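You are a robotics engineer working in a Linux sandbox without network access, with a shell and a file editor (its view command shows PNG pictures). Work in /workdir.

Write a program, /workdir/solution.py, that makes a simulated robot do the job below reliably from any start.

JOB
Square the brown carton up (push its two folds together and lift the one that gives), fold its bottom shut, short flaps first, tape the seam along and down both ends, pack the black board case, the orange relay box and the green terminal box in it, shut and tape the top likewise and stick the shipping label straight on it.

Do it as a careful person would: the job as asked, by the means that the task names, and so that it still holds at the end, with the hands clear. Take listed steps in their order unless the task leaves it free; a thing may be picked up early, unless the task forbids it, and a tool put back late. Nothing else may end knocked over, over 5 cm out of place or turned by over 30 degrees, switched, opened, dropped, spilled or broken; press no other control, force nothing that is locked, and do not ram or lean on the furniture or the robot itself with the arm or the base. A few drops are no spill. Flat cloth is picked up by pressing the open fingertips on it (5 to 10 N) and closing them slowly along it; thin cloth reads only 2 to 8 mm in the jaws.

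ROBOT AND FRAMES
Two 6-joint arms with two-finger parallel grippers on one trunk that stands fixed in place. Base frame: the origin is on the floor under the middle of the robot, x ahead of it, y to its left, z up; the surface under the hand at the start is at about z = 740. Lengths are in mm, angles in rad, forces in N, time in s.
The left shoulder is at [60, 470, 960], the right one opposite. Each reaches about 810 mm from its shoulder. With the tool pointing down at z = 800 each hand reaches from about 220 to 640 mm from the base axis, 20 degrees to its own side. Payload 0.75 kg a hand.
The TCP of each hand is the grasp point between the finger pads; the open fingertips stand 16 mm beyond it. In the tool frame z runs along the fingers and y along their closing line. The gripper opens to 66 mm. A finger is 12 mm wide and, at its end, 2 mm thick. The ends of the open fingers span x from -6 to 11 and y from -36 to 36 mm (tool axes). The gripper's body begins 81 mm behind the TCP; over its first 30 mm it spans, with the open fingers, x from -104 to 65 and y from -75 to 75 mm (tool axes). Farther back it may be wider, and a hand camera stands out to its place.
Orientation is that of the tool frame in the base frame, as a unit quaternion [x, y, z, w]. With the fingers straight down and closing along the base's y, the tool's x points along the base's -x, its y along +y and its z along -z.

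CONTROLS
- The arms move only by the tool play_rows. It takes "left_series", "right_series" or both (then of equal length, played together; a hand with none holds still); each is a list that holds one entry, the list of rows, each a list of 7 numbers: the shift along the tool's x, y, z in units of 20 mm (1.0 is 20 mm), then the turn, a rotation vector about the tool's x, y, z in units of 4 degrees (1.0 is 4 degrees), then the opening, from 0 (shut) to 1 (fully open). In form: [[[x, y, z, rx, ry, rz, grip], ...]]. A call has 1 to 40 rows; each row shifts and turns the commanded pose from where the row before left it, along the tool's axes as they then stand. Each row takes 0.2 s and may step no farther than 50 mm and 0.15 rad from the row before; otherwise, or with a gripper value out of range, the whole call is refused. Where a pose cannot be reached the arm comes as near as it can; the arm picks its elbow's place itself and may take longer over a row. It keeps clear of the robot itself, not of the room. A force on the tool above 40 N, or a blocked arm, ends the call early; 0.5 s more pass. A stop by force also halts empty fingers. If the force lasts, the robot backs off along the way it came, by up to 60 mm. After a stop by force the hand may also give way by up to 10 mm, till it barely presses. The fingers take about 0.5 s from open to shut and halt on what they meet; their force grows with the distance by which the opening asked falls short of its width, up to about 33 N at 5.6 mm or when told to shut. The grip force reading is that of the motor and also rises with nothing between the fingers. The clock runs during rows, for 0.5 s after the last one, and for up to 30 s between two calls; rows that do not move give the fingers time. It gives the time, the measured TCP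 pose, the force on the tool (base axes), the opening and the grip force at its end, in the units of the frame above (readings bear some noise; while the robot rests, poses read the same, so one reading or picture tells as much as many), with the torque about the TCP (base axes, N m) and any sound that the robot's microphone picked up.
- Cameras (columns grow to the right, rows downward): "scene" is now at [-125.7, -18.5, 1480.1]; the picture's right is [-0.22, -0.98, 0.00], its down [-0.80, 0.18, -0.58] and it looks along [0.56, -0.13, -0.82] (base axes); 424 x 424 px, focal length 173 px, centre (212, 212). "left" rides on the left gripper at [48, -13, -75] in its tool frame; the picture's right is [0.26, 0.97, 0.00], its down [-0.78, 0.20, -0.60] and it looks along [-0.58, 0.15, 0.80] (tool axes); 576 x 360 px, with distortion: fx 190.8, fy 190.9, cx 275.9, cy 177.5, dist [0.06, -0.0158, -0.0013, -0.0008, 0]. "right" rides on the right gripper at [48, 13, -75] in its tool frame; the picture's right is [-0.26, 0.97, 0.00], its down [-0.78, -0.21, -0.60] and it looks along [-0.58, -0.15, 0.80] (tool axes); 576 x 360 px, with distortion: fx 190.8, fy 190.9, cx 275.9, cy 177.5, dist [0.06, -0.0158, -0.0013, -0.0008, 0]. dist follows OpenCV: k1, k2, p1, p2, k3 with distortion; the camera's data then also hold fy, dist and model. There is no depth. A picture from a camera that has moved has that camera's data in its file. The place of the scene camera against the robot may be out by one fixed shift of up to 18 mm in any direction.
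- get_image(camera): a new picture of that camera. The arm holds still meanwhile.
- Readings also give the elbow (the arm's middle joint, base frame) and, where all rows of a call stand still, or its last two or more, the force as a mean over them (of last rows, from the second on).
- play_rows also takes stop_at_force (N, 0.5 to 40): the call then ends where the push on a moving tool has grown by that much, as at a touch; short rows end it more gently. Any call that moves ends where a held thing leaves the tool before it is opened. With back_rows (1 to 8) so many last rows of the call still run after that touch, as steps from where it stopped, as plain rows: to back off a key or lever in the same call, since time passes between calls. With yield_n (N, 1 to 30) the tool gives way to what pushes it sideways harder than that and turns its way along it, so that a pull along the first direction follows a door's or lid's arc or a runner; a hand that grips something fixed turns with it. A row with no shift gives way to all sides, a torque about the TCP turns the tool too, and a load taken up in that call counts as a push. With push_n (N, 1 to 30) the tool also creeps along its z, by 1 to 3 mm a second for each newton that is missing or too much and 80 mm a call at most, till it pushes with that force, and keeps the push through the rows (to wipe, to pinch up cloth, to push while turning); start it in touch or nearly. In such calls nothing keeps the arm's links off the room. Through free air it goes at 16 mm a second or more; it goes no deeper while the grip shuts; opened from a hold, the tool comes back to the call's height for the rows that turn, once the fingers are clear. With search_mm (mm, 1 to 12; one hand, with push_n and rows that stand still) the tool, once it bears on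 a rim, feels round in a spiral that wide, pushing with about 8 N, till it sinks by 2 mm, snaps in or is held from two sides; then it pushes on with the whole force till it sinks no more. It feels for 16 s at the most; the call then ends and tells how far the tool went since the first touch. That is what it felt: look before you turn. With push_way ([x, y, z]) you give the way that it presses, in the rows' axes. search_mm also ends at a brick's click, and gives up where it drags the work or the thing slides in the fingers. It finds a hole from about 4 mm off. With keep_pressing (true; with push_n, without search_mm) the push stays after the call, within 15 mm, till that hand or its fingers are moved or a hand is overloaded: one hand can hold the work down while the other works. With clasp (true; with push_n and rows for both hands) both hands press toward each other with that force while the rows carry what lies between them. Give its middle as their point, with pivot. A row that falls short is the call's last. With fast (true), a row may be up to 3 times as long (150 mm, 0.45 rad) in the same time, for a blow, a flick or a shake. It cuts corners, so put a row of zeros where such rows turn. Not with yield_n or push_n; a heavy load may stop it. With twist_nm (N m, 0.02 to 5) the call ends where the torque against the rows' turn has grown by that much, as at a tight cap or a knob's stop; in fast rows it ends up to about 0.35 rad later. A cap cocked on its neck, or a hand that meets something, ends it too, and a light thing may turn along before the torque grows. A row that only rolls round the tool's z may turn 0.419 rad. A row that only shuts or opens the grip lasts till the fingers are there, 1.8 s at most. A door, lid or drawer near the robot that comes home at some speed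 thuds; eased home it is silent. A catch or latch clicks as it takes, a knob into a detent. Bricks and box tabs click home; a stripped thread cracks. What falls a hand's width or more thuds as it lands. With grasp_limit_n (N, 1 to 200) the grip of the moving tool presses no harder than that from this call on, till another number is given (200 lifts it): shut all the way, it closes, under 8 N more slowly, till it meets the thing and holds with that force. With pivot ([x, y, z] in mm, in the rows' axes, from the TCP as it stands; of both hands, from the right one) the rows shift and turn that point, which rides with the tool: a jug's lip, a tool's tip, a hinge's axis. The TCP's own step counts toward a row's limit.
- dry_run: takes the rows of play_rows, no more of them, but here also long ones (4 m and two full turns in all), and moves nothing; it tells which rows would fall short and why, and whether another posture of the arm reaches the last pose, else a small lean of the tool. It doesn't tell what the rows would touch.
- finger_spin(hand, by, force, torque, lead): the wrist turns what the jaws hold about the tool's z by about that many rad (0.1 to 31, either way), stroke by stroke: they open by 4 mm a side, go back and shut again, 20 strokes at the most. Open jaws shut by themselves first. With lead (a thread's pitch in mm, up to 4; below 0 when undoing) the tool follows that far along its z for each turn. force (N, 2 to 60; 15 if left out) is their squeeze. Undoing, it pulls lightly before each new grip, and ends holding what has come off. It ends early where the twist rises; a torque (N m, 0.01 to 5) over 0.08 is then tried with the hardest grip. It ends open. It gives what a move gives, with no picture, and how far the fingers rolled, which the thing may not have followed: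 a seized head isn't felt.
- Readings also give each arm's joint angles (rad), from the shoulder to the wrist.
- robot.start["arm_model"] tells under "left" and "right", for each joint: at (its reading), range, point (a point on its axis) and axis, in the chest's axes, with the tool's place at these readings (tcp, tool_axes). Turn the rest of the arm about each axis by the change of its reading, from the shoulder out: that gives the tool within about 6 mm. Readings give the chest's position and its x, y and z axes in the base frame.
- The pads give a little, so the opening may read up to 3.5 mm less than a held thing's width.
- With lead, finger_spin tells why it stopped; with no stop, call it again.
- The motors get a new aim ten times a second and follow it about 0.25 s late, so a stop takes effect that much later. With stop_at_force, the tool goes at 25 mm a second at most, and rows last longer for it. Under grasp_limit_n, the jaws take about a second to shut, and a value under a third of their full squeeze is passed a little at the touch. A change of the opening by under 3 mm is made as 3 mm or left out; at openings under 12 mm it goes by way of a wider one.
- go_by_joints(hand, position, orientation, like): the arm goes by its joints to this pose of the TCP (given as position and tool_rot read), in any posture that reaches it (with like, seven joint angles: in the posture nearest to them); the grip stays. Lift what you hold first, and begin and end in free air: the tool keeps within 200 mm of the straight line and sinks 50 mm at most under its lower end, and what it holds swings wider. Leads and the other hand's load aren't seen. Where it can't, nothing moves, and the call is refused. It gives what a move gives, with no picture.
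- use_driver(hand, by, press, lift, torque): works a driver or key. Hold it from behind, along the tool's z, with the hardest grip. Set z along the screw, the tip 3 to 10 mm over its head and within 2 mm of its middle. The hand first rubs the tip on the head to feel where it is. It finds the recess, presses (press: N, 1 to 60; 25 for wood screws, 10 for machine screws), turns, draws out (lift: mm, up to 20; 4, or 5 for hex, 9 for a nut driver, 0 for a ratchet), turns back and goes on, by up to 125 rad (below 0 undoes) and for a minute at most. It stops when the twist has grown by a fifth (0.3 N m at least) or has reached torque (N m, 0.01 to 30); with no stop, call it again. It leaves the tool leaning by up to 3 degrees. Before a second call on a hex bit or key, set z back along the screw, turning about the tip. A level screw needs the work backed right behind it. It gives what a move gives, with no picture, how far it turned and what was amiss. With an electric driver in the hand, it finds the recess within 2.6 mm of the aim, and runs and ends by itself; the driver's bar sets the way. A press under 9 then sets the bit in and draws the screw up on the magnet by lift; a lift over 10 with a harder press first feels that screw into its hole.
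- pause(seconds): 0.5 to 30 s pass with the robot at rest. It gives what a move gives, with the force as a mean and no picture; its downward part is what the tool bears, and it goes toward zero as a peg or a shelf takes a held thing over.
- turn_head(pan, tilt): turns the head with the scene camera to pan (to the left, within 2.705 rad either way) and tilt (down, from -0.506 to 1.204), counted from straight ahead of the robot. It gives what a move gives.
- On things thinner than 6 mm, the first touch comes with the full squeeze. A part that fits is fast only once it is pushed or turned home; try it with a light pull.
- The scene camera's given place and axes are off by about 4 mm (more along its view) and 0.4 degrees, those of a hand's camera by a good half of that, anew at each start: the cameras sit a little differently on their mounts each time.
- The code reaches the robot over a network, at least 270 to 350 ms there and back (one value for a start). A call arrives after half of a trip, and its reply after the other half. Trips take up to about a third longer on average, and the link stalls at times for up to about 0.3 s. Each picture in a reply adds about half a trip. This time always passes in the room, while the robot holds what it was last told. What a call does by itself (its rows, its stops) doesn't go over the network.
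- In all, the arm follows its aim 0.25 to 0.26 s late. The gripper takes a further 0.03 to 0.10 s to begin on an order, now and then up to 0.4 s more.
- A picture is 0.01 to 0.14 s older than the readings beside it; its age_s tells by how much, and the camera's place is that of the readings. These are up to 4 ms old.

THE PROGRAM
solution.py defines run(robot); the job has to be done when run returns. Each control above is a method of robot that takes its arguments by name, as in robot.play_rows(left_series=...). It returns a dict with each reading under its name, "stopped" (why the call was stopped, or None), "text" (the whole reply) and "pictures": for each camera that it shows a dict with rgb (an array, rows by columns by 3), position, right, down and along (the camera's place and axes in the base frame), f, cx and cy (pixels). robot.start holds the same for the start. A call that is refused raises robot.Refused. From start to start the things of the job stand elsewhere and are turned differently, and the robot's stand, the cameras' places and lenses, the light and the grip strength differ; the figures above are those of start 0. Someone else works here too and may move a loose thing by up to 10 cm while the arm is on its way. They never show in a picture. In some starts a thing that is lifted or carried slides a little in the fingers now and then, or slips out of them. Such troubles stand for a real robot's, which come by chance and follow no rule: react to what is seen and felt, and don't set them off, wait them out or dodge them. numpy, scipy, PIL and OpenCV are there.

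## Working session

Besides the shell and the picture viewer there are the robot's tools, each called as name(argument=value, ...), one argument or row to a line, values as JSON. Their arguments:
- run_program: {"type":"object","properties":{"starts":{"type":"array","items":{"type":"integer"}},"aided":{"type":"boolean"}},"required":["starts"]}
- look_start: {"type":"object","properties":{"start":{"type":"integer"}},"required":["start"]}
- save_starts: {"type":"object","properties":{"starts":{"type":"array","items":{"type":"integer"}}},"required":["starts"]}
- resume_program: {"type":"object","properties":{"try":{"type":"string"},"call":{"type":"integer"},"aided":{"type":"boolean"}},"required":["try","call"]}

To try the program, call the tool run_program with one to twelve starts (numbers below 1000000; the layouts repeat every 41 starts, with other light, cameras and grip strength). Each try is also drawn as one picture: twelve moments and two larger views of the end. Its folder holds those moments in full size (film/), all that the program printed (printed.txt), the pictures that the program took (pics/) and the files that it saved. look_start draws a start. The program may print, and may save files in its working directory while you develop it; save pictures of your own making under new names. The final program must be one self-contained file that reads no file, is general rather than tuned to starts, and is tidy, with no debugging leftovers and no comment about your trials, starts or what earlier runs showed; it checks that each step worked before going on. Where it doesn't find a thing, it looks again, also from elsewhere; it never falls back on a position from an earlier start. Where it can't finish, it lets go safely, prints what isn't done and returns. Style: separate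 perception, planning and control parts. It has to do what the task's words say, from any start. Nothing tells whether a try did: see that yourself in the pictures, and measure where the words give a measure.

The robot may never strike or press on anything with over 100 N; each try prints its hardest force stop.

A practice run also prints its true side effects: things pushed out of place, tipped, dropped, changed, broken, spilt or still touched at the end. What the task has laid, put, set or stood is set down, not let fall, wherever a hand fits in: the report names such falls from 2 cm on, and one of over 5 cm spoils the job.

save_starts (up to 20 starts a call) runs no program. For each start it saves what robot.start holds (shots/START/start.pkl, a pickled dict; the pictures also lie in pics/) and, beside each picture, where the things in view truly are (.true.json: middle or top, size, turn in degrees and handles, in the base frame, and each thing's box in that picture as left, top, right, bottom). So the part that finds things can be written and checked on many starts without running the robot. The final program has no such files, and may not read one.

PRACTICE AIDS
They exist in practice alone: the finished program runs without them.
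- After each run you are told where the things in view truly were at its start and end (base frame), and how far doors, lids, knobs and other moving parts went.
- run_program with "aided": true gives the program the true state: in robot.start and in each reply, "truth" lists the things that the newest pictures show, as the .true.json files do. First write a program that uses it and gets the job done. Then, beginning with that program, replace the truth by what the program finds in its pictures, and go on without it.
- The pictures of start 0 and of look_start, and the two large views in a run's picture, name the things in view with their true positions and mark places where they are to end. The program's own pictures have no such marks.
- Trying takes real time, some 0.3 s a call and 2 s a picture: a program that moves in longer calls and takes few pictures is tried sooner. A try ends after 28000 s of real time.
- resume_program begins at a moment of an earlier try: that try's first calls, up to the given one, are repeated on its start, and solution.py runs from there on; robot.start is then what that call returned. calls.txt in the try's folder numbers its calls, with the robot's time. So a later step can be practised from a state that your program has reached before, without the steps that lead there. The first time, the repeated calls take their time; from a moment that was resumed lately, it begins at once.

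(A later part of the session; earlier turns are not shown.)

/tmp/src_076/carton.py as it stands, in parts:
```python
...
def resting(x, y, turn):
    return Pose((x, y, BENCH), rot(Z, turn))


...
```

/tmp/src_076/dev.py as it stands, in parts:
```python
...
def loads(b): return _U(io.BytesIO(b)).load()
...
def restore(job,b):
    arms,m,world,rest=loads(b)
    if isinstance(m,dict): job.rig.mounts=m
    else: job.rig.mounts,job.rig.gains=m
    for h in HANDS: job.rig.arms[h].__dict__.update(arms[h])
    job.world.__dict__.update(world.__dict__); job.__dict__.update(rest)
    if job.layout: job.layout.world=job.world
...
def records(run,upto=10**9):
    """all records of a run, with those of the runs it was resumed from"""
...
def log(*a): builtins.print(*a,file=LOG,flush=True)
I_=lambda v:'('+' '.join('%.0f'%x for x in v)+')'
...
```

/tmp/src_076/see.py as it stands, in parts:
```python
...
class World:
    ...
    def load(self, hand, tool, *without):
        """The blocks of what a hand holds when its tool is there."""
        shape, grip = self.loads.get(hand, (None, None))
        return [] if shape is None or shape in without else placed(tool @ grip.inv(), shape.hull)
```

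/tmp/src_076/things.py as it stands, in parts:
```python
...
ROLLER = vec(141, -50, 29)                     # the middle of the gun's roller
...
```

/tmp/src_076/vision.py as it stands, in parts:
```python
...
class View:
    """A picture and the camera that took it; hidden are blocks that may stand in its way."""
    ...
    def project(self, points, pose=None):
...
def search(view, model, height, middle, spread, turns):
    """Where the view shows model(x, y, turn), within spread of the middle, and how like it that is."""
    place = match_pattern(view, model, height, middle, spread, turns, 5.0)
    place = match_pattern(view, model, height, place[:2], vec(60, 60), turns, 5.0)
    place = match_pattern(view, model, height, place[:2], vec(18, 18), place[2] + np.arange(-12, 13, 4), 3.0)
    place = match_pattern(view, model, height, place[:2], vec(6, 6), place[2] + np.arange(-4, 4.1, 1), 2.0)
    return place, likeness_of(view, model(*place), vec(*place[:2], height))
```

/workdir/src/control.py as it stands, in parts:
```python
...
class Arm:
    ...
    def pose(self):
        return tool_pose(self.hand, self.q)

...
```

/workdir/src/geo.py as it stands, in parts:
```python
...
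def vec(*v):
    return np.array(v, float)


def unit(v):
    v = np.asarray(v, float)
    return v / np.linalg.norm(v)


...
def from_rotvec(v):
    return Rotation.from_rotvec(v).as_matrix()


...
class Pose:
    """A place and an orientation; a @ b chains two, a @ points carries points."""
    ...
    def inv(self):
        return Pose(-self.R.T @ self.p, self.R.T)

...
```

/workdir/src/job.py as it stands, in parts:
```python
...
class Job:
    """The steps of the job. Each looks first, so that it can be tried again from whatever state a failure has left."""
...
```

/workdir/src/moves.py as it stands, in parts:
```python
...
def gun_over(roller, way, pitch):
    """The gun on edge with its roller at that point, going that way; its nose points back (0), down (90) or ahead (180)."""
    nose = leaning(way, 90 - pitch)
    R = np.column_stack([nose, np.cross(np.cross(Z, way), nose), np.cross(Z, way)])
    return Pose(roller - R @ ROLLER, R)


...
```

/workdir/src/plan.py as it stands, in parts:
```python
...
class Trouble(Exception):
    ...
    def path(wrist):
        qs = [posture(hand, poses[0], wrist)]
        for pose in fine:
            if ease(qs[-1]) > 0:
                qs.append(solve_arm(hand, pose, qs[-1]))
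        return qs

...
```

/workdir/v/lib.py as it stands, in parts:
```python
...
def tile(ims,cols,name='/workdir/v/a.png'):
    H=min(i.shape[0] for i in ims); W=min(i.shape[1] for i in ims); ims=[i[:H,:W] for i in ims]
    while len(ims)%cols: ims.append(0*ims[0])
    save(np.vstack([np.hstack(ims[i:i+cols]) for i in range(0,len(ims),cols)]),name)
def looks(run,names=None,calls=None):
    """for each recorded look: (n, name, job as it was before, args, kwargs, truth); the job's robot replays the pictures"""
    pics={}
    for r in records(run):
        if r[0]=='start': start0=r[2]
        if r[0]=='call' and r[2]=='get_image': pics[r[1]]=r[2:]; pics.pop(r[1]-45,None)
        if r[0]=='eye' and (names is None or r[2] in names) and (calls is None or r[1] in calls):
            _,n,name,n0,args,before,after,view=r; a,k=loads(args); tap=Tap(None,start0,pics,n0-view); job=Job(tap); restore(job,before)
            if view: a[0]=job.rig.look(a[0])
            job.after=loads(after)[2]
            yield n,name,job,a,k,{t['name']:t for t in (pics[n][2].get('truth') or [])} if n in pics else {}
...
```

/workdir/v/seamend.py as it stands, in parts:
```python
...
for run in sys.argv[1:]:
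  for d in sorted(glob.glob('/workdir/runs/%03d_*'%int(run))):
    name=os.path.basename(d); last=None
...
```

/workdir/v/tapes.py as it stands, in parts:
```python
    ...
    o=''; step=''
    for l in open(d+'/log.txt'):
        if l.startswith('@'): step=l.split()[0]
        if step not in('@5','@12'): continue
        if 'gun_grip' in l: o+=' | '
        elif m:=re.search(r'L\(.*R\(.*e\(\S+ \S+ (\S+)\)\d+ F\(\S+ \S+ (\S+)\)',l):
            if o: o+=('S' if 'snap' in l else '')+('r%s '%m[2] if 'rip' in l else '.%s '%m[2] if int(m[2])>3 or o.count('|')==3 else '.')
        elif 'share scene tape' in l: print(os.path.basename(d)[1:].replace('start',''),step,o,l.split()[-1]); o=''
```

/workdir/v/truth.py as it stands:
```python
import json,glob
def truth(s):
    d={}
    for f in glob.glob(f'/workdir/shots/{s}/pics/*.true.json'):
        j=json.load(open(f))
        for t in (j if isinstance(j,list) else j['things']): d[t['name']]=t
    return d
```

View /workdir/v/a.png

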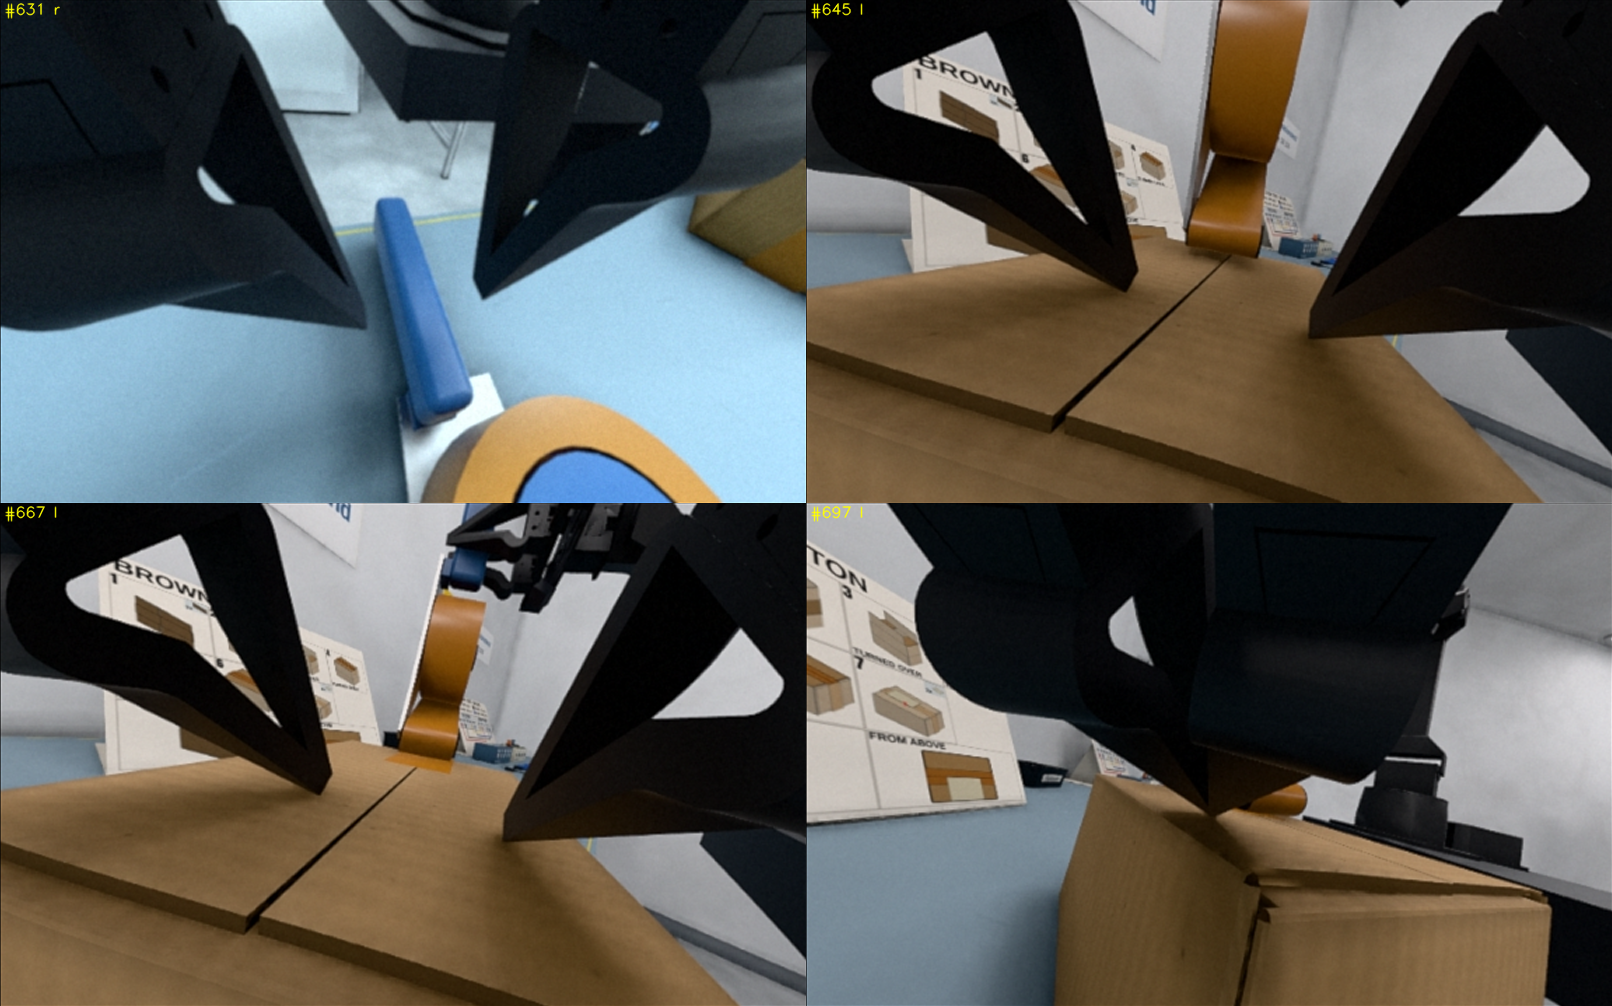

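```bash
cd /workdir && cat > v/tilts.py <<'E'
"""tilts.py RUN...: the gun's true tilt, and its middle's height, at each leg of the taping"""
import sys; sys.path.insert(0,'/workdir/v')
from lib import *
import os,re
for run in sys.argv[1:]:
  for d in sorted(glob.glob('/workdir/runs/%03d_*'%int(run))):
    name=os.path.basename(d); G={}
    for r in records(name):
        if r[0]=='call':
            for t in r[4].get('truth') or []:
                if 'gun' in t['name']: G[r[1]]=t
    o=''; step=''
    for l in open(d+'/log.txt'):
        if l.startswith('@'): step=l.split()[0]
        if step not in('@5','@12'): continue
        if 'gun_grip' in l: o+=' | '
        elif m:=re.search(r'#(\d+) L\(.*R\(.*e\(\S+ \S+ (\S+)\)\d+ F\(\S+ \S+ (\S+)\)',l):
            t=G.get(int(m[1]))
            if o and (int(m[3])>0 or 'rip' in l): o+=('r' if 'rip' in l else '.')+('%d '%t['tilt'] if t else '? ')
        elif 'share scene tape' in l: print(name[1:].replace('start',''),step,o,l.split()[-1],flush=True); o=''
E
python3 v/tilts.py 79 76 2>/dev/null
```

```text
79_13 @5  | r88 r86 r86  | .93 r92 r92 .92  | r90 r89 r88 r88 r88 r88 r88 r88 .88  | r90 r90  1.0
79_13 @12  | r88 r86 r86 .93  | r94 r94 r94  | r89 r89 r88 r88 r86 .85 .84 .85  | .90 r86 .87 .86 .85 .84 .82 .81  | r87 .87 r86 r89  0.57
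79_13 @12  | r88 r86 r86 .92  | .94 r94 r94 .94  | r89 r89 r88 r88 r86 r85 .85 .85 .85  | r90 r89 r89  0.76
79_14 @5  | r89 r88 r88  | .93 r92 r91 .91  | r90 r89 r89 r89 r89 r88 .89 .88 .87  | r88 r88 r88  0.86
79_14 @5  | r89 r88 r88  | r92 r92 .92  | r90 r89 r89 r89 r89 r89 r89 r89 .88  | r89 r89 r88  1.0
79_14 @12  | r89 r88 r88 .91  | r91 r91 r91  | r90 r89 r89 r90 r89 r89 r88 r88 .88  | r89 r89 r89 r92  1.0
79_15 @5  | r88 r86 r86  | r93 r93 .93  | r90 r90 r89 r89 r88 r87 r87 r87 .87  | r92 .92 r92  1.0
79_15 @12  | r89 r89 r89 .90  | r91 r91 r91  | r88 r88 r88 r88 r88 r88 r88 r88 .88  | r93 r93 r93  1.0
79_19 @5  | r88 r87 r87 .90  | .95 r94 r94 .94  | r90 r90 r89 r89 r88 r87 .87 .87  | r91 r91  0.76
79_19 @5  | r88 r86 r87  | .96 r96 r96 .95  | r91 r90 r89 r89 r88 .88 .87 .87 .87  | .89 r88 r88 .88 .88 .87 .87  | r84 r85 r85  0.76
79_20 @5  | r89 r88 r88  | r92 r92 .92  | r90 r89 r89 r89 r89 r89 r89 r89  | r92 r92 r92  1.0
79_20 @12  | r88 r86 r86  | r92 r92 r92  | r89 r88 r88 r88 r87 r86 r86 r86 r86  | r91 r90 r91  1.0
79_25 @5  | r88 r86 r87 .91  | r92 r93 .92  | r89 r89 r89 r88 r88 r87 r87 r88 .88  | r91 r92 r91  1.0
79_25 @12  | r88 r87 r87 .91  | .93 r92 r92 r92  | r89 r88 r88 r88 r87 r86 r85 .85 .85 .90  | r91 r91 r91 r90  0.86
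79_25 @12  | r88 r87 r86 .92  | r92 r92 r92  | r90 r89 r89 r88 r88 r87 r87 r87 .87  | r91 r91 r91  1.0
79_26 @5  | r87 r85 r85  | r94 r94 .94  | r89 r89 r89 r89 r89 r89 r89 r89 .88  | r92 r92 r92  1.0
79_26 @12  | r87 r86 r86 .92  | r94 r93 r93  | r89 r89 r88 r88 r88 r88 r88 r88 .88 .91  | r90 r90 r90  1.0
79_27 @5  | r88 r87 r87  | .94 r95 r95 .95  | r90 r89 r90 r90 r89 r88 r88 r88  | r87 r86 r86  1.0
79_3 @5  | r90 r89 r89 .91  | .93 r92 r92 .92  | r91 r89 r90 r90 r90 r89 r88 r89 .88  | r89 r89  1.0
79_31 @5  | r89 r88 r88  | r91 r91 .91  | r90 r89 r89 r89 r88 r87 r87 r87 .87  | r91 r91  1.0
79_31 @12  | r89 r88 r88 .94  | r92 r92 r92  | r89 r88 r88 r88 r88 r88 r88 r88 .88 .91  | r89 r89 r89  1.0
79_36 @5  | r89 r87 r87 .91  | .94 r94 r94 .93  | r90 r89 r88 r88 r88 r87 r87 r87 .86  | r90 r90  1.0
79_36 @12  | r89 r87 r88 .94  | r94 r93 r93  | r89 r89 .90 .91 .89  | r89 r87 r87 .94  | r94 r94 r94  | r91 r90 r89 r88 r87 .87 .87 .86 .86  | r89 r89 .89 .87 .86 .85  | r88 r87 r87  0.67
79_36 @12  | r89 r87 r87 .93  | .94 r94 r94 r94  | r90 r89 r88 r88 r87 .86 .85 .85 .85  | .90 r89 r88 r87 r86 .86 .85 .88  | r90 r90 r90  0.86
79_38 @5  | r88 r86 r86  | .93 r93 r93 .93  | r89 r89 r88 r87 r87 r86 r86 r86 .86  | r90 r90  1.0
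79_38 @12  | r88 r86 r86 .93  | r93 r93 r93  | r90 r89 r89 r89 r90 .89 r89 r88 .89  | r91 r91 r91  1.0
76_0 @5  | r89 r87 r87  | r94 r94 .94  | r89 r89 r89 r89 r88 r86 .85 r84 .88  | r89 r88 .88 .87 r90 .? .? .90  | r89 r87 r87  | r94 r94 .94  | r90 r89 r90 r89 r88 r87 r86 .84 r84  | r90 r89 r89  1.0
76_0 @12  | r88 r86 r86 .93  | .94 r94 r94 r94  | r90 r89 r89 r89 r88 r87 r87 r86  | r88 r89 r89  1.0
76_10 @5  | r88 r86 r87 .92  | r94 r94 .94  | r89 r89 r88 r88 .88 r86 r86 r86  | r91 .90 r90  1.0
76_10 @12  | r87 r86 r86 .94  | .95 r94 r94 r94 r92  | r89 r89 r89 r89 r89 r88 r88 r88  | r87 r87 r87  1.0
76_16 @5  | r88 r87 r87  | r94 r94 .94  | r90 r89 r89 r89 r88 r88 r88 r88  | r89 r89 r89  1.0
76_16 @12  | r89 r87 r87  | .93 r93 r93 r93  | r90 r89 r88 r87 r87 r87 r86 .86  | r90 r90 r90  1.0
76_18 @5  | r88 r87 r87  | r93 .93 .93  | r91 r89 r90 r89 r89 r89 .89 .88  | r88 r88  0.86
76_18 @5  | r89 r86 r87 .93  | r93 r93 .93  | r90 r89 r88 r88 r88 r88 r88 r88  | r88 r88  1.0
76_18 @12  | .88 r89 r88 r88 .90 .91  | r91 r90 r90  | r90 r90 r90 r90 r90 r89 r89 .87 .88  | r89 .89 r89  1.0
76_25 @5  | r89 r88 r88  | .94 r93 r92 .92  | r90 .90 r89 r89 r89 r88 r87 r86 r86  | r91 r92 r91  1.0
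76_25 @12  | r88 r87 r87 .92  | .93 r93 r93 r93  | r90 r89 r89 r88 r87 r87 r87 r86 .90  | r90 r90 r90  1.0
76_4 @5  | r88 r86 r87  | r93 r93 .94  | r89 r89 r89 r88 r88 r87 r87 r86  | r90 .90 r90  1.0
76_4 @12  | r87 r85 r85 .95  | r93 r93 r93  | r89 r89 r88 r88 r88 r87 r87 .85  | r86 r86 r86  1.0
76_6 @5  | r90 r89 r89 .92  | .94 r92 r93 .92  | r90 r89 r89 r88 r88 r88 r88 r87  | r90 r90 r90  1.0
76_6 @12  | r90 r89 r89  | .92 r91 r91 r91  | r90 r89 r89 r88 r88 r88 r88 r87 .90  | r91 .91 r90 r92  1.0
76_7 @5  | r90 r88 r88 .93  | r93 .93 .93  | r90 r89 r89 r88 r88 r88 r88 r88  | r90 r90  1.0
76_7 @12  | r89 r87 r87 .92  | .92 r92 r92 r92  | r90 r90 r89 r88 r88 r89 r89 .88 .90  | r91 r91 r91  1.0
76_8 @5  | r88 r86 r86  | .95 r94 r94 .94  | r90 r89 r89 r89 r88 .87 .86 .84  | r89 r89 r87 .82 .80 .? .0 .90  | r87 r85 r85  | r94 r94 .94  | r89 r89 r89 r89 r88 r87 r86 r86  | r91 r91 .91  1.0
76_8 @12  | r87 r86 r86 .92  | .94 r93 r93 r93  | r90 r89 r88 r87 r87 r86 r86 r86  | r91 r90 r90  1.0
```

```bash
cd /workdir && cat > v/gunpose.py <<'E'
"""gunpose.py RUN...: the gun's true pose on the carton at each leg of the long stroke"""
import sys; sys.path.insert(0,'/workdir/v')
from lib import *
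import os,re
from scipy.optimize import least_squares
C0=vec(1,0.5,29); H0=C0+vec(-93.7,-16.9,0)
rows=[]
for run in sys.argv[1:]:
  for d in sorted(glob.glob('/workdir/runs/%03d_*'%int(run))):
    name=os.path.basename(d); G={}; CA={}; ca=None
    for r in records(name):
        if r[0]=='call':
            for t in r[4].get('truth') or []:
                if 'gun' in t['name']: G[r[1]]=t
        if r[0]=='eye' and r[2]=='carton': CA[r[1]]=loads(r[6])[2].carton
    step=''; k=0; p=0
    for l in open(d+'/log.txt'):
        if l.startswith('@'): step=l.split()[0]; k=0; p=0
        if step not in('@5','@12'): continue
        if 'gun_grip' in l: k+=1
        elif 'share scene tape' in l: k=0; p+=1
        elif m:=re.search(r'#(\d+) L\(.*R\(.*e\(\S+ \S+ (\S+)\)\d+ F\(\S+ \S+ (\S+)\)',l):
            n=int(m[1]); t=G.get(n)
            if not t or k<3 or not (int(m[3])>-1 or 'rip' in l): continue
            c=CA[max(i for i in CA if i<n)]; way=-c.pose.R[:,0]; h=unit(vec(*t['handles'][0])-t['centre'])
            R0=gun_over(vec(0,0,0),way,100).R
            f=lambda x:(lambda R:np.r_[R@unit(H0-C0)-h,R[2,2]-np.cos(np.radians(t['tilt']))])(Rotation.from_rotvec(x).as_matrix()@R0)
            R=Rotation.from_rotvec(least_squares(f,np.zeros(3)).x).as_matrix()@R0
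            ro=c.top.inv()@(vec(*t['centre'])+R@(ROLLER-C0)); Rc=c.pose.R.T@R
            pitch=90+np.degrees(np.arctan2(-Rc[0,0],-Rc[2,0])); yaw=np.degrees(np.arctan2(Rc[0,2],-Rc[1,2]))
            if ro[2]>5 and ro[2]<22 and pitch>80: rows.append((name[1:].replace('start',''),step,p,k,n,'rip' in l,-ro[0],ro[1],ro[2],pitch,t['tilt'],yaw,int(m[3])))
pickle.dump(rows,open('/tmp/gunpose.pkl','wb'))
E
python3 v/gunpose.py 79 76 2>&1 | tail -3; python3 - <<'E'
import pickle,itertools
rows=pickle.load(open('/tmp/gunpose.pkl','rb'))
for key,g in itertools.groupby(rows,key=lambda r:r[:4]):
    g=[r for r in g if r[6]>-20]
    if g and key[0].startswith('79'): print(*key,' '.join('%s%.0f/%.0f/%.0f/p%.0f/t%d/y%.0f'%(('r' if r[5] else '.',)+r[6:12]) for r in g[:4]))
E
```

```text
79_13 @5 0 3 r-11/-6/12/p108/t88/y0 r20/-13/14/p108/t88/y4 r47/-7/13/p108/t88/y0 r77/2/13/p108/t88/y-6
79_13 @12 0 3 r-6/-16/13/p108/t88/y6 r11/-8/14/p106/t86/y-1 .38/-8/14/p106/t85/y-3 .64/-12/14/p105/t84/y-3
79_13 @12 0 4 .-11/33/13/p99/t90/y-25 r15/-7/13/p107/t86/y-1 .13/-11/12/p107/t87/y3 .35/-16/14/p105/t86/y5
79_13 @12 1 3 r-10/-13/14/p107/t88/y4 r12/-15/14/p106/t86/y4 r44/-3/13/p106/t85/y-6 .73/-18/14/p106/t85/y3
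79_14 @5 0 3 r9/-6/13/p109/t89/y5 r36/-11/13/p109/t89/y7 r68/-2/12/p109/t88/y0 .95/-12/13/p109/t89/y7
79_14 @5 1 3 r4/-1/13/p109/t89/y1 r32/-10/13/p109/t89/y7 r63/-7/13/p109/t89/y5 r92/-2/12/p109/t89/y1
79_14 @12 0 3 r9/-5/14/p109/t90/y6 r43/-1/14/p110/t89/y1 r73/-7/14/p110/t89/y4 r86/-5/13/p108/t88/y2
79_15 @5 0 3 r-15/-11/12/p109/t89/y6 r18/-1/13/p109/t88/y-0 r43/-7/13/p108/t87/y1 r71/-12/13/p107/t87/y3
79_15 @12 0 3 r-10/-6/14/p108/t88/y3 r25/-10/14/p108/t88/y5 r53/-8/14/p108/t88/y3 r81/-1/14/p108/t88/y-0
79_19 @5 0 3 r-8/-3/13/p110/t89/y4 r22/-1/13/p109/t88/y1 r45/-6/14/p108/t87/y2 .73/-11/13/p107/t87/y4
79_19 @5 1 3 r-6/-10/13/p110/t89/y8 r21/-8/14/p109/t88/y6 .51/-10/14/p109/t88/y6 .75/-7/13/p108/t87/y3
79_19 @5 1 4 r25/-6/14/p109/t88/y6 .49/-11/13/p108/t88/y8 .73/-15/13/p108/t88/y10 .94/-9/13/p107/t87/y5
79_20 @5 0 3 r-11/-9/13/p109/t89/y2 r21/-7/13/p109/t89/y2 r52/-5/13/p109/t89/y-0 r81/-4/13/p109/t89/y-0
79_20 @12 0 3 r-11/-2/14/p109/t88/y-4 r18/-3/14/p108/t87/y-5 r37/-13/14/p107/t86/y-0 r63/-16/14/p106/t86/y2
79_25 @5 0 3 r-8/0/13/p109/t88/y-1 r18/-2/14/p108/t88/y1 r45/-4/14/p108/t87/y1 r75/6/14/p108/t87/y-5
79_25 @12 0 3 r-7/-11/13/p107/t88/y5 r16/-14/14/p107/t87/y6 r44/-3/14/p107/t86/y-3 r79/-13/14/p107/t85/y1
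79_25 @12 1 3 r-7/-5/14/p108/t88/y2 r20/-4/14/p108/t88/y2 r47/-5/14/p108/t87/y1 r74/-8/13/p107/t87/y3
79_26 @5 0 3 r-10/-11/13/p109/t89/y2 r21/-12/12/p109/t89/y2 r52/-10/13/p109/t89/y1 r82/-7/13/p110/t89/y-1
79_26 @12 0 3 r-7/-14/14/p109/t88/y1 r21/-10/13/p108/t88/y-1 r50/-12/13/p108/t88/y-1 r79/-15/14/p109/t88/y1
79_27 @5 0 3 r-5/-12/13/p109/t90/y8 r21/-9/13/p109/t89/y4 r46/-9/13/p108/t88/y2 r74/-12/12/p108/t88/y5
79_3 @5 0 3 r2/-12/12/p109/t90/y6 r38/-13/13/p110/t90/y7 r66/-6/14/p110/t89/y1 r86/-3/13/p108/t88/y-2
79_31 @5 0 3 r-4/-14/12/p109/t89/y1 r18/-11/12/p108/t88/y-0 r46/-12/13/p107/t87/y-1 r72/-14/13/p107/t87/y1
79_31 @12 0 3 r-11/-11/14/p108/t88/y-1 r21/-10/14/p108/t88/y-1 r51/-10/14/p108/t88/y-1 r79/-11/14/p108/t88/y-1
79_36 @5 0 3 r-13/-11/14/p109/t88/y2 r17/-15/13/p108/t88/y4 r42/-13/12/p107/t87/y2 r70/-23/14/p107/t87/y6
79_36 @12 0 3 r-11/-13/14/p108/t88/y3 r16/-16/13/p107/t87/y4 .46/-17/13/p107/t87/y4 .71/-29/15/p107/t87/y11
79_36 @12 0 4 r-12/-29/13/p99/t89/y21 r26/-17/13/p108/t89/y7 .57/-31/12/p108/t89/y14 .69/-26/13/p106/t87/y9
79_36 @12 1 3 r-14/-23/15/p108/t88/y9 r13/-21/14/p107/t87/y7 .40/-26/15/p106/t86/y8 .69/-10/15/p106/t85/y-4
79_36 @12 1 4 r-10/1/13/p99/t89/y-3 r24/-11/13/p107/t88/y1 r50/-15/13/p108/t87/y2 r71/-22/14/p106/t86/y5
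79_38 @5 0 3 r-6/-15/14/p108/t87/y-1 r18/-15/13/p107/t87/y-1 r44/-10/12/p106/t86/y-6 r70/-14/13/p105/t86/y-3
79_38 @12 0 3 r-9/-5/13/p110/t89/y-3 r27/-9/14/p111/t90/y0 .48/-8/13/p109/t89/y-1 r85/-8/13/p111/t89/y-2
```

```bash
cd /workdir && python3 - <<'E' 2>&1 | tail
import sys; sys.path.insert(0,'/workdir/v')
from lib import *
ims=[]
def crop(im,c,k=7,W=800,H=520):
    M=np.array([[k,0,W/2-k*c[0]],[0,k,H/2-k*c[1]]],float); return cv2.warpAffine(im,M,(W,H),flags=cv2.INTER_CUBIC)
for run,ns in (('079_start13',{645:(295,170),667:(305,175),692:(530,280),656:(300,170)}),):
    for r in records(run):
        if r[0]=='call' and r[1] in ns and r[2]=='get_image':
            im=np.ascontiguousarray(r[4]['pictures']['left']['rgb'][::-1,::-1])
            im=np.clip((im/255.)**0.7*255,0,255).astype(np.uint8)
            im=crop(im,ns[r[1]],5); cv2.putText(im,str(r[1]),(4,14),0,.5,(255,255,0),1); ims.append(im)
tile(ims,2)
E
ls runs | tail -30
```

```text
073_start0
074_start0
075_start0
076_start0
076_start10
076_start11
076_start15
076_start16
076_start18
076_start25
076_start4
076_start5
076_start6
076_start7
076_start8
077_start11
077_start5
078_start5
079_start13
079_start14
079_start15
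079_start19
079_start20
079_start25
079_start26
079_start27
079_start3
079_start31
079_start36
079_start38
```

View /workdir/v/a.png

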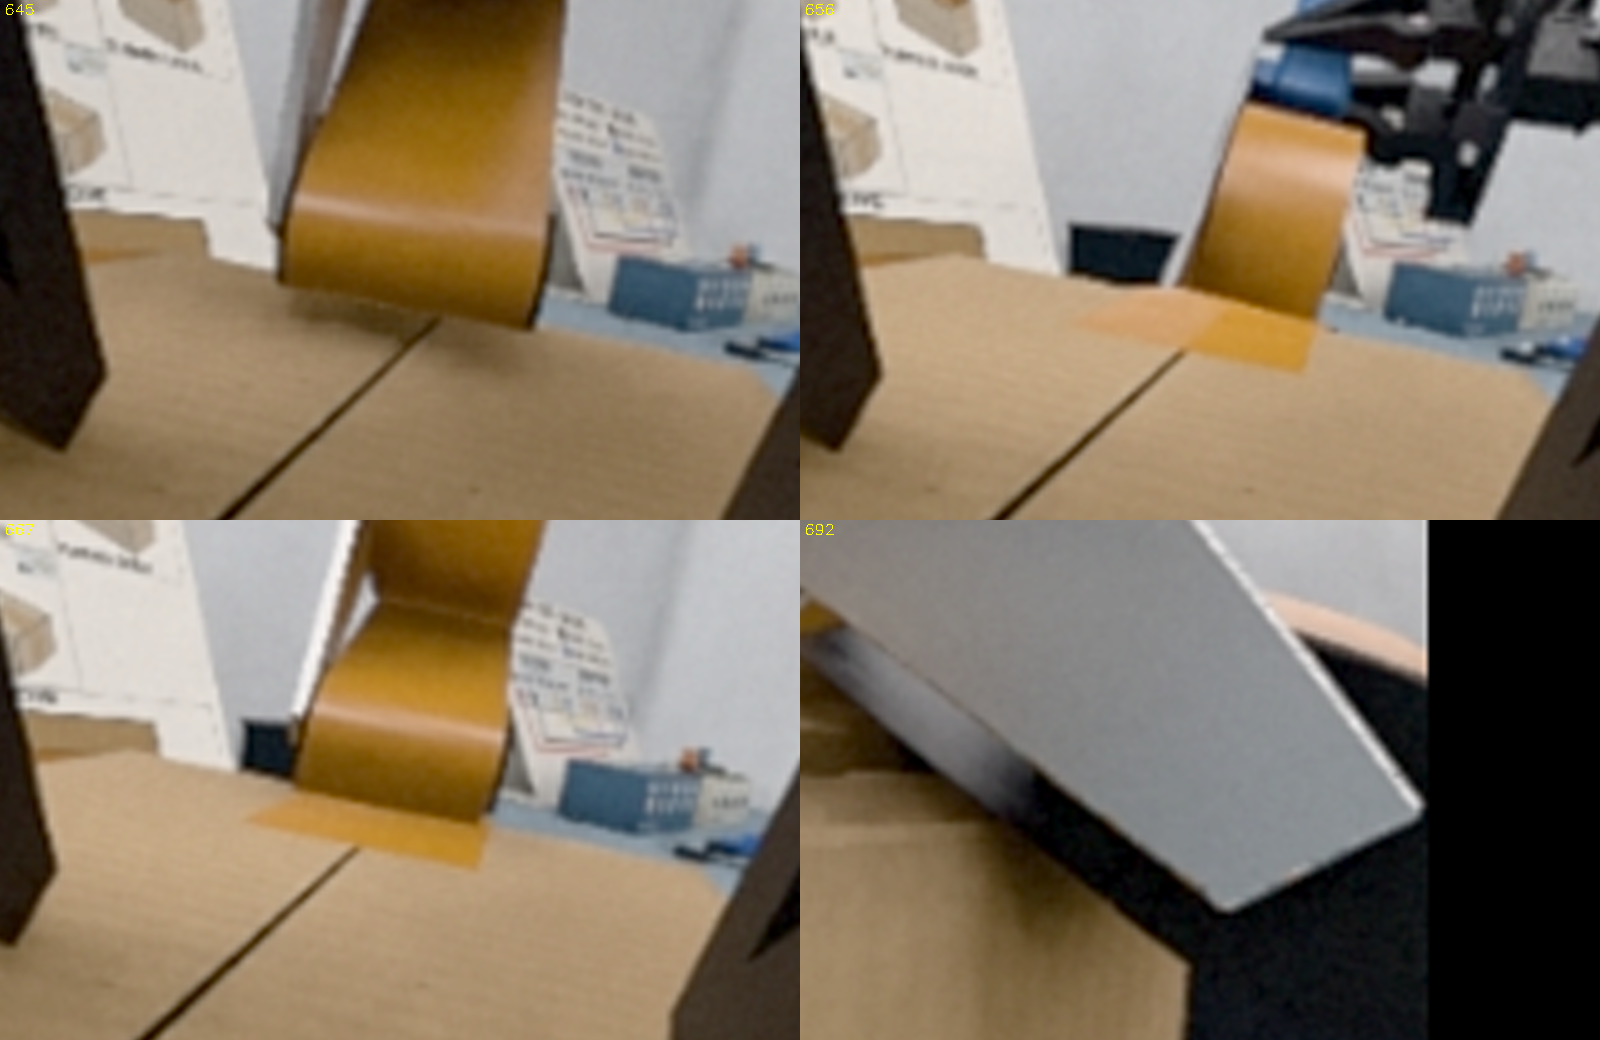

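```bash
cd /workdir && cat > /tmp/nose.py <<'E'
import sys; sys.path.insert(0,'/workdir/v')
from lib import *
import os
best=[]
for d in sorted(glob.glob('/workdir/runs/079_*'))[:12]:
    name=os.path.basename(d); mounts=None
    for r in records(name):
        if r[0]=='start': start0=r[2]
        if r[0]=='step' and r[2]>=1:
            job=Job(types.SimpleNamespace(start=start0)); restore(job,r[3]); mounts=job.rig.mounts
        if r[0]=='call' and r[2]=='get_image' and r[3]['camera']!='scene' and mounts:
            cam=r[3]['camera']; p=r[4]['pictures'][cam]
            for t in r[4].get('truth') or []:
                if 'gun' in t['name'] and t['tilt']==0:
                    g=resting(*t['centre'][:2],t['yaw'])@Pose((-1,-.5,0)); v=View(p,mounts[cam],job.rig.arms[cam]); c=g@vec(130,-25,40)
                    dist=np.linalg.norm(c-v.pose.p); u=v.project(c[None])[0]
                    if (c-v.pose.p)@v.pose.R[:,2]>0 and 40<u[0]<536 and 40<u[1]<320: best.append((dist,name,r[1],v,g,p['rgb'])); best.sort(key=lambda b:b[0]); del best[40:]
ims=[]; seen=set()
for dist,name,n,v,g,rgb in best:
    if (name,n//30) in seen or len(ims)>5: continue
    seen.add((name,n//30))
    xs,ys=np.meshgrid(np.linspace(60,180,540),np.linspace(40,-80,540)); P=g@np.column_stack([xs.ravel(),ys.ravel(),np.full(xs.size,53.)])
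    uv=v.project(P).reshape(540,540,2).astype(np.float32); im=cv2.remap(rgb,uv[...,0],uv[...,1],cv2.INTER_CUBIC)
    for x in range(60,181,20): cv2.line(im,(int((x-60)*4.5),0),(int((x-60)*4.5),8),(255,0,0))
    cv2.circle(im,(int((141-60)*4.5),int((40+50)*4.5)),int(13*4.5),(255,0,0),1)
    cv2.putText(im,'%s #%d %.0f %s'%(name,n,dist,I_(g.inv()@v.pose.p)),(4,24),0,.5,(255,255,0),1); ims.append(im)
tile(ims,3)
E
python3 /tmp/nose.py 2>&1 | tail -3
```

```text
(no output)
```

View /workdir/v/a.png

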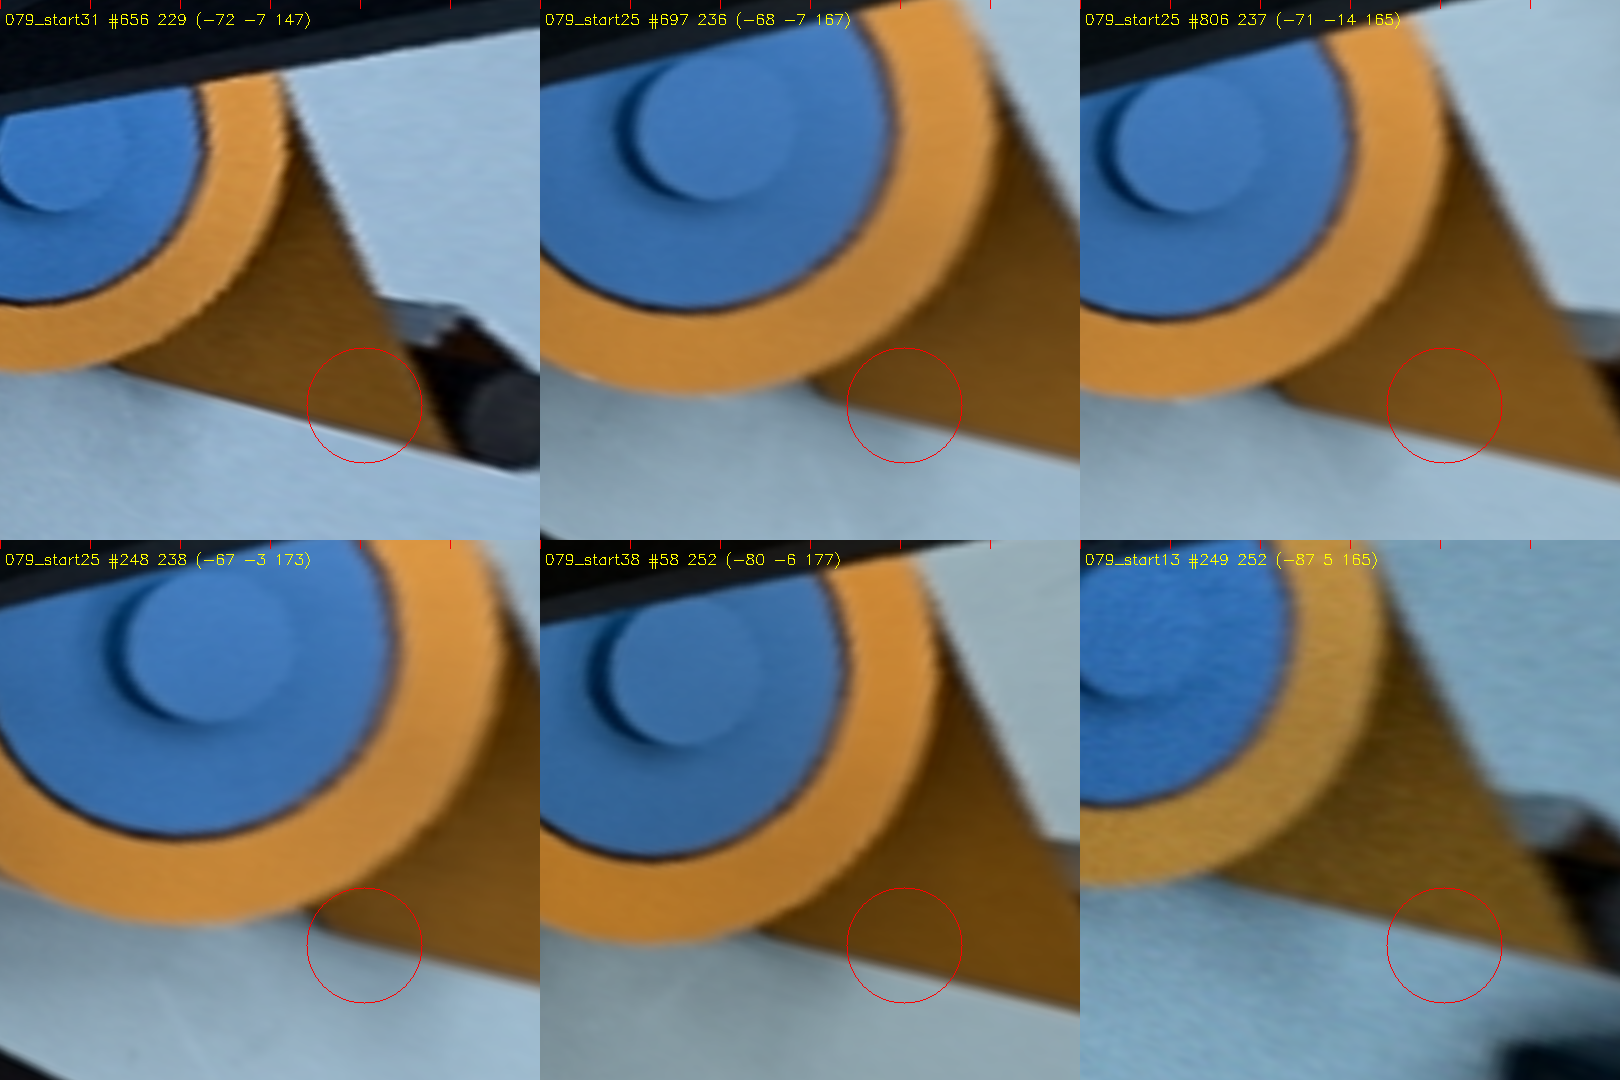

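```bash
cd /workdir && ./lg 79_19 2>/dev/null | grep -v "auto pic" | awk '/^@5/,/^@6/' | grep -n "gun_grip\|rip\|snap\|share" | cut -c1-150 | head -24; echo; ./lg 79_3 300 345 2>/dev/null | grep -v "auto pic" | cut -c1-170
```

```text
39:*237 gun_grip (5 -1 -8)(-2 -4 0) f0.57
44:!#241 L(348 -134 929) e(-8 -4 -2)1 F(-2 2 24) R(410 -201 1127) e(1 2 2)0 F(-0 2 11) g19.5 heard: rip
45:!#242 L(347 -135 929) e(-8 -5 -1)1 F(-2 0 27) R(402 -181 1117) e(4 -3 -2)2 F(-2 -5 4) g19.5 heard: rip
46:!#243 L(347 -135 929) e(-8 -5 -1)1 F(1 -5 26) R(412 -203 1117) e(4 -3 -0)2 F(3 8 4) g19.5 heard: rip
52:*248 gun_grip (2 0 -7)(-0 -2 -0) f0.62
57:!#252 L(348 -134 930) e(-7 -4 -0)1 F(-6 8 23) R(522 -447 994) e(-1 -1 -5)2 F(7 -8 -5) g19.5 heard: rip
58:!#253 L(349 -134 930) e(-7 -4 -1)1 F(-6 8 24) R(521 -446 973) e(-2 0 -4)3 F(4 -7 2) g19.8 heard: rip
65:*259 gun_grip (2 -1 -7)(-2 -4 -2) f0.55
72:!#265 L(348 -134 930) e(-8 -4 -1)1 F(-1 -2 24) R(467 -324 1113) e(2 -3 -2)4 F(1 -0 6) g19.5 heard: snap, rip
73:!#266 L(348 -135 930) e(-8 -5 -1)1 F(-6 7 24) R(464 -316 1102) e(-3 12 -4)3 F(1 1 7) g19.5 heard: rip
74:!#267 L(349 -134 930) e(-6 -4 -0)1 F(-5 6 24) R(451 -291 1102) e(-3 7 -1)3 F(8 0 5) g19.5 heard: rip
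75:!#268 L(349 -134 930) e(-7 -4 -1)1 F(-4 6 24) R(440 -269 1102) e(-1 1 -1)3 F(-2 -8 8) g19.5 heard: rip, rip
76:!#269 L(349 -134 930) e(-6 -4 -1)1 F(-5 6 24) R(426 -239 1104) e(-1 3 2)2 F(-0 -8 6) g19.5 FT=-3 heard: rip, rip
84:!#276 L(408 -89 928) e(1 -3 -0)1 F(-2 2 25) R(413 -209 1104) e(1 0 1)1 F(1 -9 6) g19.5 heard: rip
88:!#280 L(408 -89 928) e(0 -3 -0)1 F(6 -5 28) R(300 35 1094) e(33 -78 90)31 F(-1 -12 -4) g19.2 heard: snap
93:*284 gun_grip (2 0 -9)(-1 2 -1) f0.64
100:!#290 L(411 -87 928) e(3 -1 -1)1 F(4 -5 28) R(278 97 1005) e(5 -3 1)2 F(-2 16 -9) g20.3 |carton (309 -203 864) y-65 t90 FT=2 heard: rip
101:!#291 L(411 -86 929) e(4 0 0)1 F(4 -4 28) R(277 95 994) e(3 -2 1)1 F(-2 8 0) g20.3 heard: rip
103:!#293 L(410 -87 928) e(2 -1 -1)1 F(-4 4 27) R(315 9 1164) e(-46 100 -20)6 F(2 15 -3) g18.7 heard: snap
114:*302 share scene tape 0.76
118:*305 share left tape 1.0
124:*310 share right tape 1.0
135:*321 share scene lit card 1.0
162:*343 gun_grip (1 -1 -6)(-2 -1 -0) f0.58

10:48:19
== 079_start3
#300 L(338 110 815) e(-1 -2 -0)1 g53.4 |black (339 112 802) y-61 t0
#301 L(339 112 816) e(0 0 0)0 g53.4
#302 L(338 114 778) e(-1 2 -0)1 g53.4 |black (339 116 764) y-60 t1
#303 L(339 110 778) e(0 -2 0)0 g53.4 |black (340 112 765) y-61 t1
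#304 L(341 111 778) e(2 -1 0)1 g53.4
#305 L(337 115 777) e(-2 3 -1)1 g53.4 |black (338 117 764) y-61 t1
#306 L(338 113 767) e(-1 1 1)0 g53.4 |black (338 116 753) y-61 t0
#307 L(337 114 765) e(-1 2 -1)0
#308 L(338 113 831) e(-1 1 0)0
#309 L(324 497 1267) e(0 0 -0)0
#310 scene
*310 thing black(338 114 120) err(0 -2 1) s0.93 f0.48
#311 L(485 512 1216) e(1 -0 -0)0
#312 J L(476 512 1368) e(-8 -1 152)45
#313 L(283 -28 876) e(-1 0 1)0
#314 R(384 -333 874) e(-0 -0 -1)0
#315 L(284 -29 874) e(-0 -0 -1)0
#316 scene
*316 carton bu (334 -181 -72) a87 (90 90 90 90) err(2 -2 0 0) a88 f0.94
#317 L(285 -29 875) e(1 -0 -0)0 R(383 -333 873) e(-1 0 -1)0
!#318 L(289 -35 862) e(0 8 13)0 R(380 -322 855) e(1 -3 6)0 left hand out of reach, approached as far as the arm can: row 2 (row 2: the arm would meet the robot's body; sh
! at play:1879 < move:1902 < perform:2077 < turn_over:2548
! Trouble: a move ended early: it was out of reach
#319 R(398 -376 870) e(-1 2 1)0
#320 L(267 13 882) e(0 -6 7)2
#321 R(322 -496 1269) e(-2 0 1)0
#322 J R(315 -496 1263) e(-9 0 -4)2
#323 L(467 518 1366) e(-6 6 -5)2
#324 L(466 518 1368) e(-7 7 -4)1
#325 J L(480 513 1222) e(7 2 -149)45
#326 L(324 497 1268) e(-0 0 0)0
@6 turn it over (#326, 822 s, cpu 56)
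#327 scene
*327 carton bu (334 -181 -72) a87 (90 90 90 90) f0.95
#328 scene
*328 share scene lit tape 1.0
#329 scene
*329 thing tape(466 -651 -5) s0.92 f0.93
#330 scene
*330 thing green(540 130 -1) err(2 -3 -1) s0.86 f0.25
#331 scene
*331 thing orange(443 127 9) err(1 -4 -1) s0.87 f0.57
#332 scene
*332 thing black(338 114 120) err(0 -2 1) s0.93 f0.47
#333 L(484 514 1216) e(0 2 0)0
#334 J L(475 514 1369) e(-9 1 152)45
#335 L(284 -29 875) e(0 0 1)0
#336 R(384 -333 875) e(-0 0 0)0
#337 scene
*337 carton bu (334 -181 -72) a88 (90 90 90 90) err(2 -2 0 0) a88 f0.94
#338 L(284 -27 873) e(-0 1 -2)0 R(383 -333 875) e(-1 0 0)0
!#339 L(286 -35 862) e(-3 8 12)0 R(380 -323 855) e(1 -4 5)0 left hand out of reach, approached as far as the arm can: row 2 (row 2: the arm would meet the robot's body; s
! at play:1879 < move:1902 < perform:2077 < turn_over:2548
! Trouble: a move ended early: it was out of reach
#340 R(398 -376 871) e(-1 2 1)0
#341 L(264 14 883) e(1 -5 8)1
#342 R(323 -496 1268) e(-1 0 1)0
#343 J R(315 -496 1263) e(-9 1 -4)2
#344 L(472 519 1365) e(-1 7 -6)2
#345 L(470 519 1367) e(-3 8 -4)1
```

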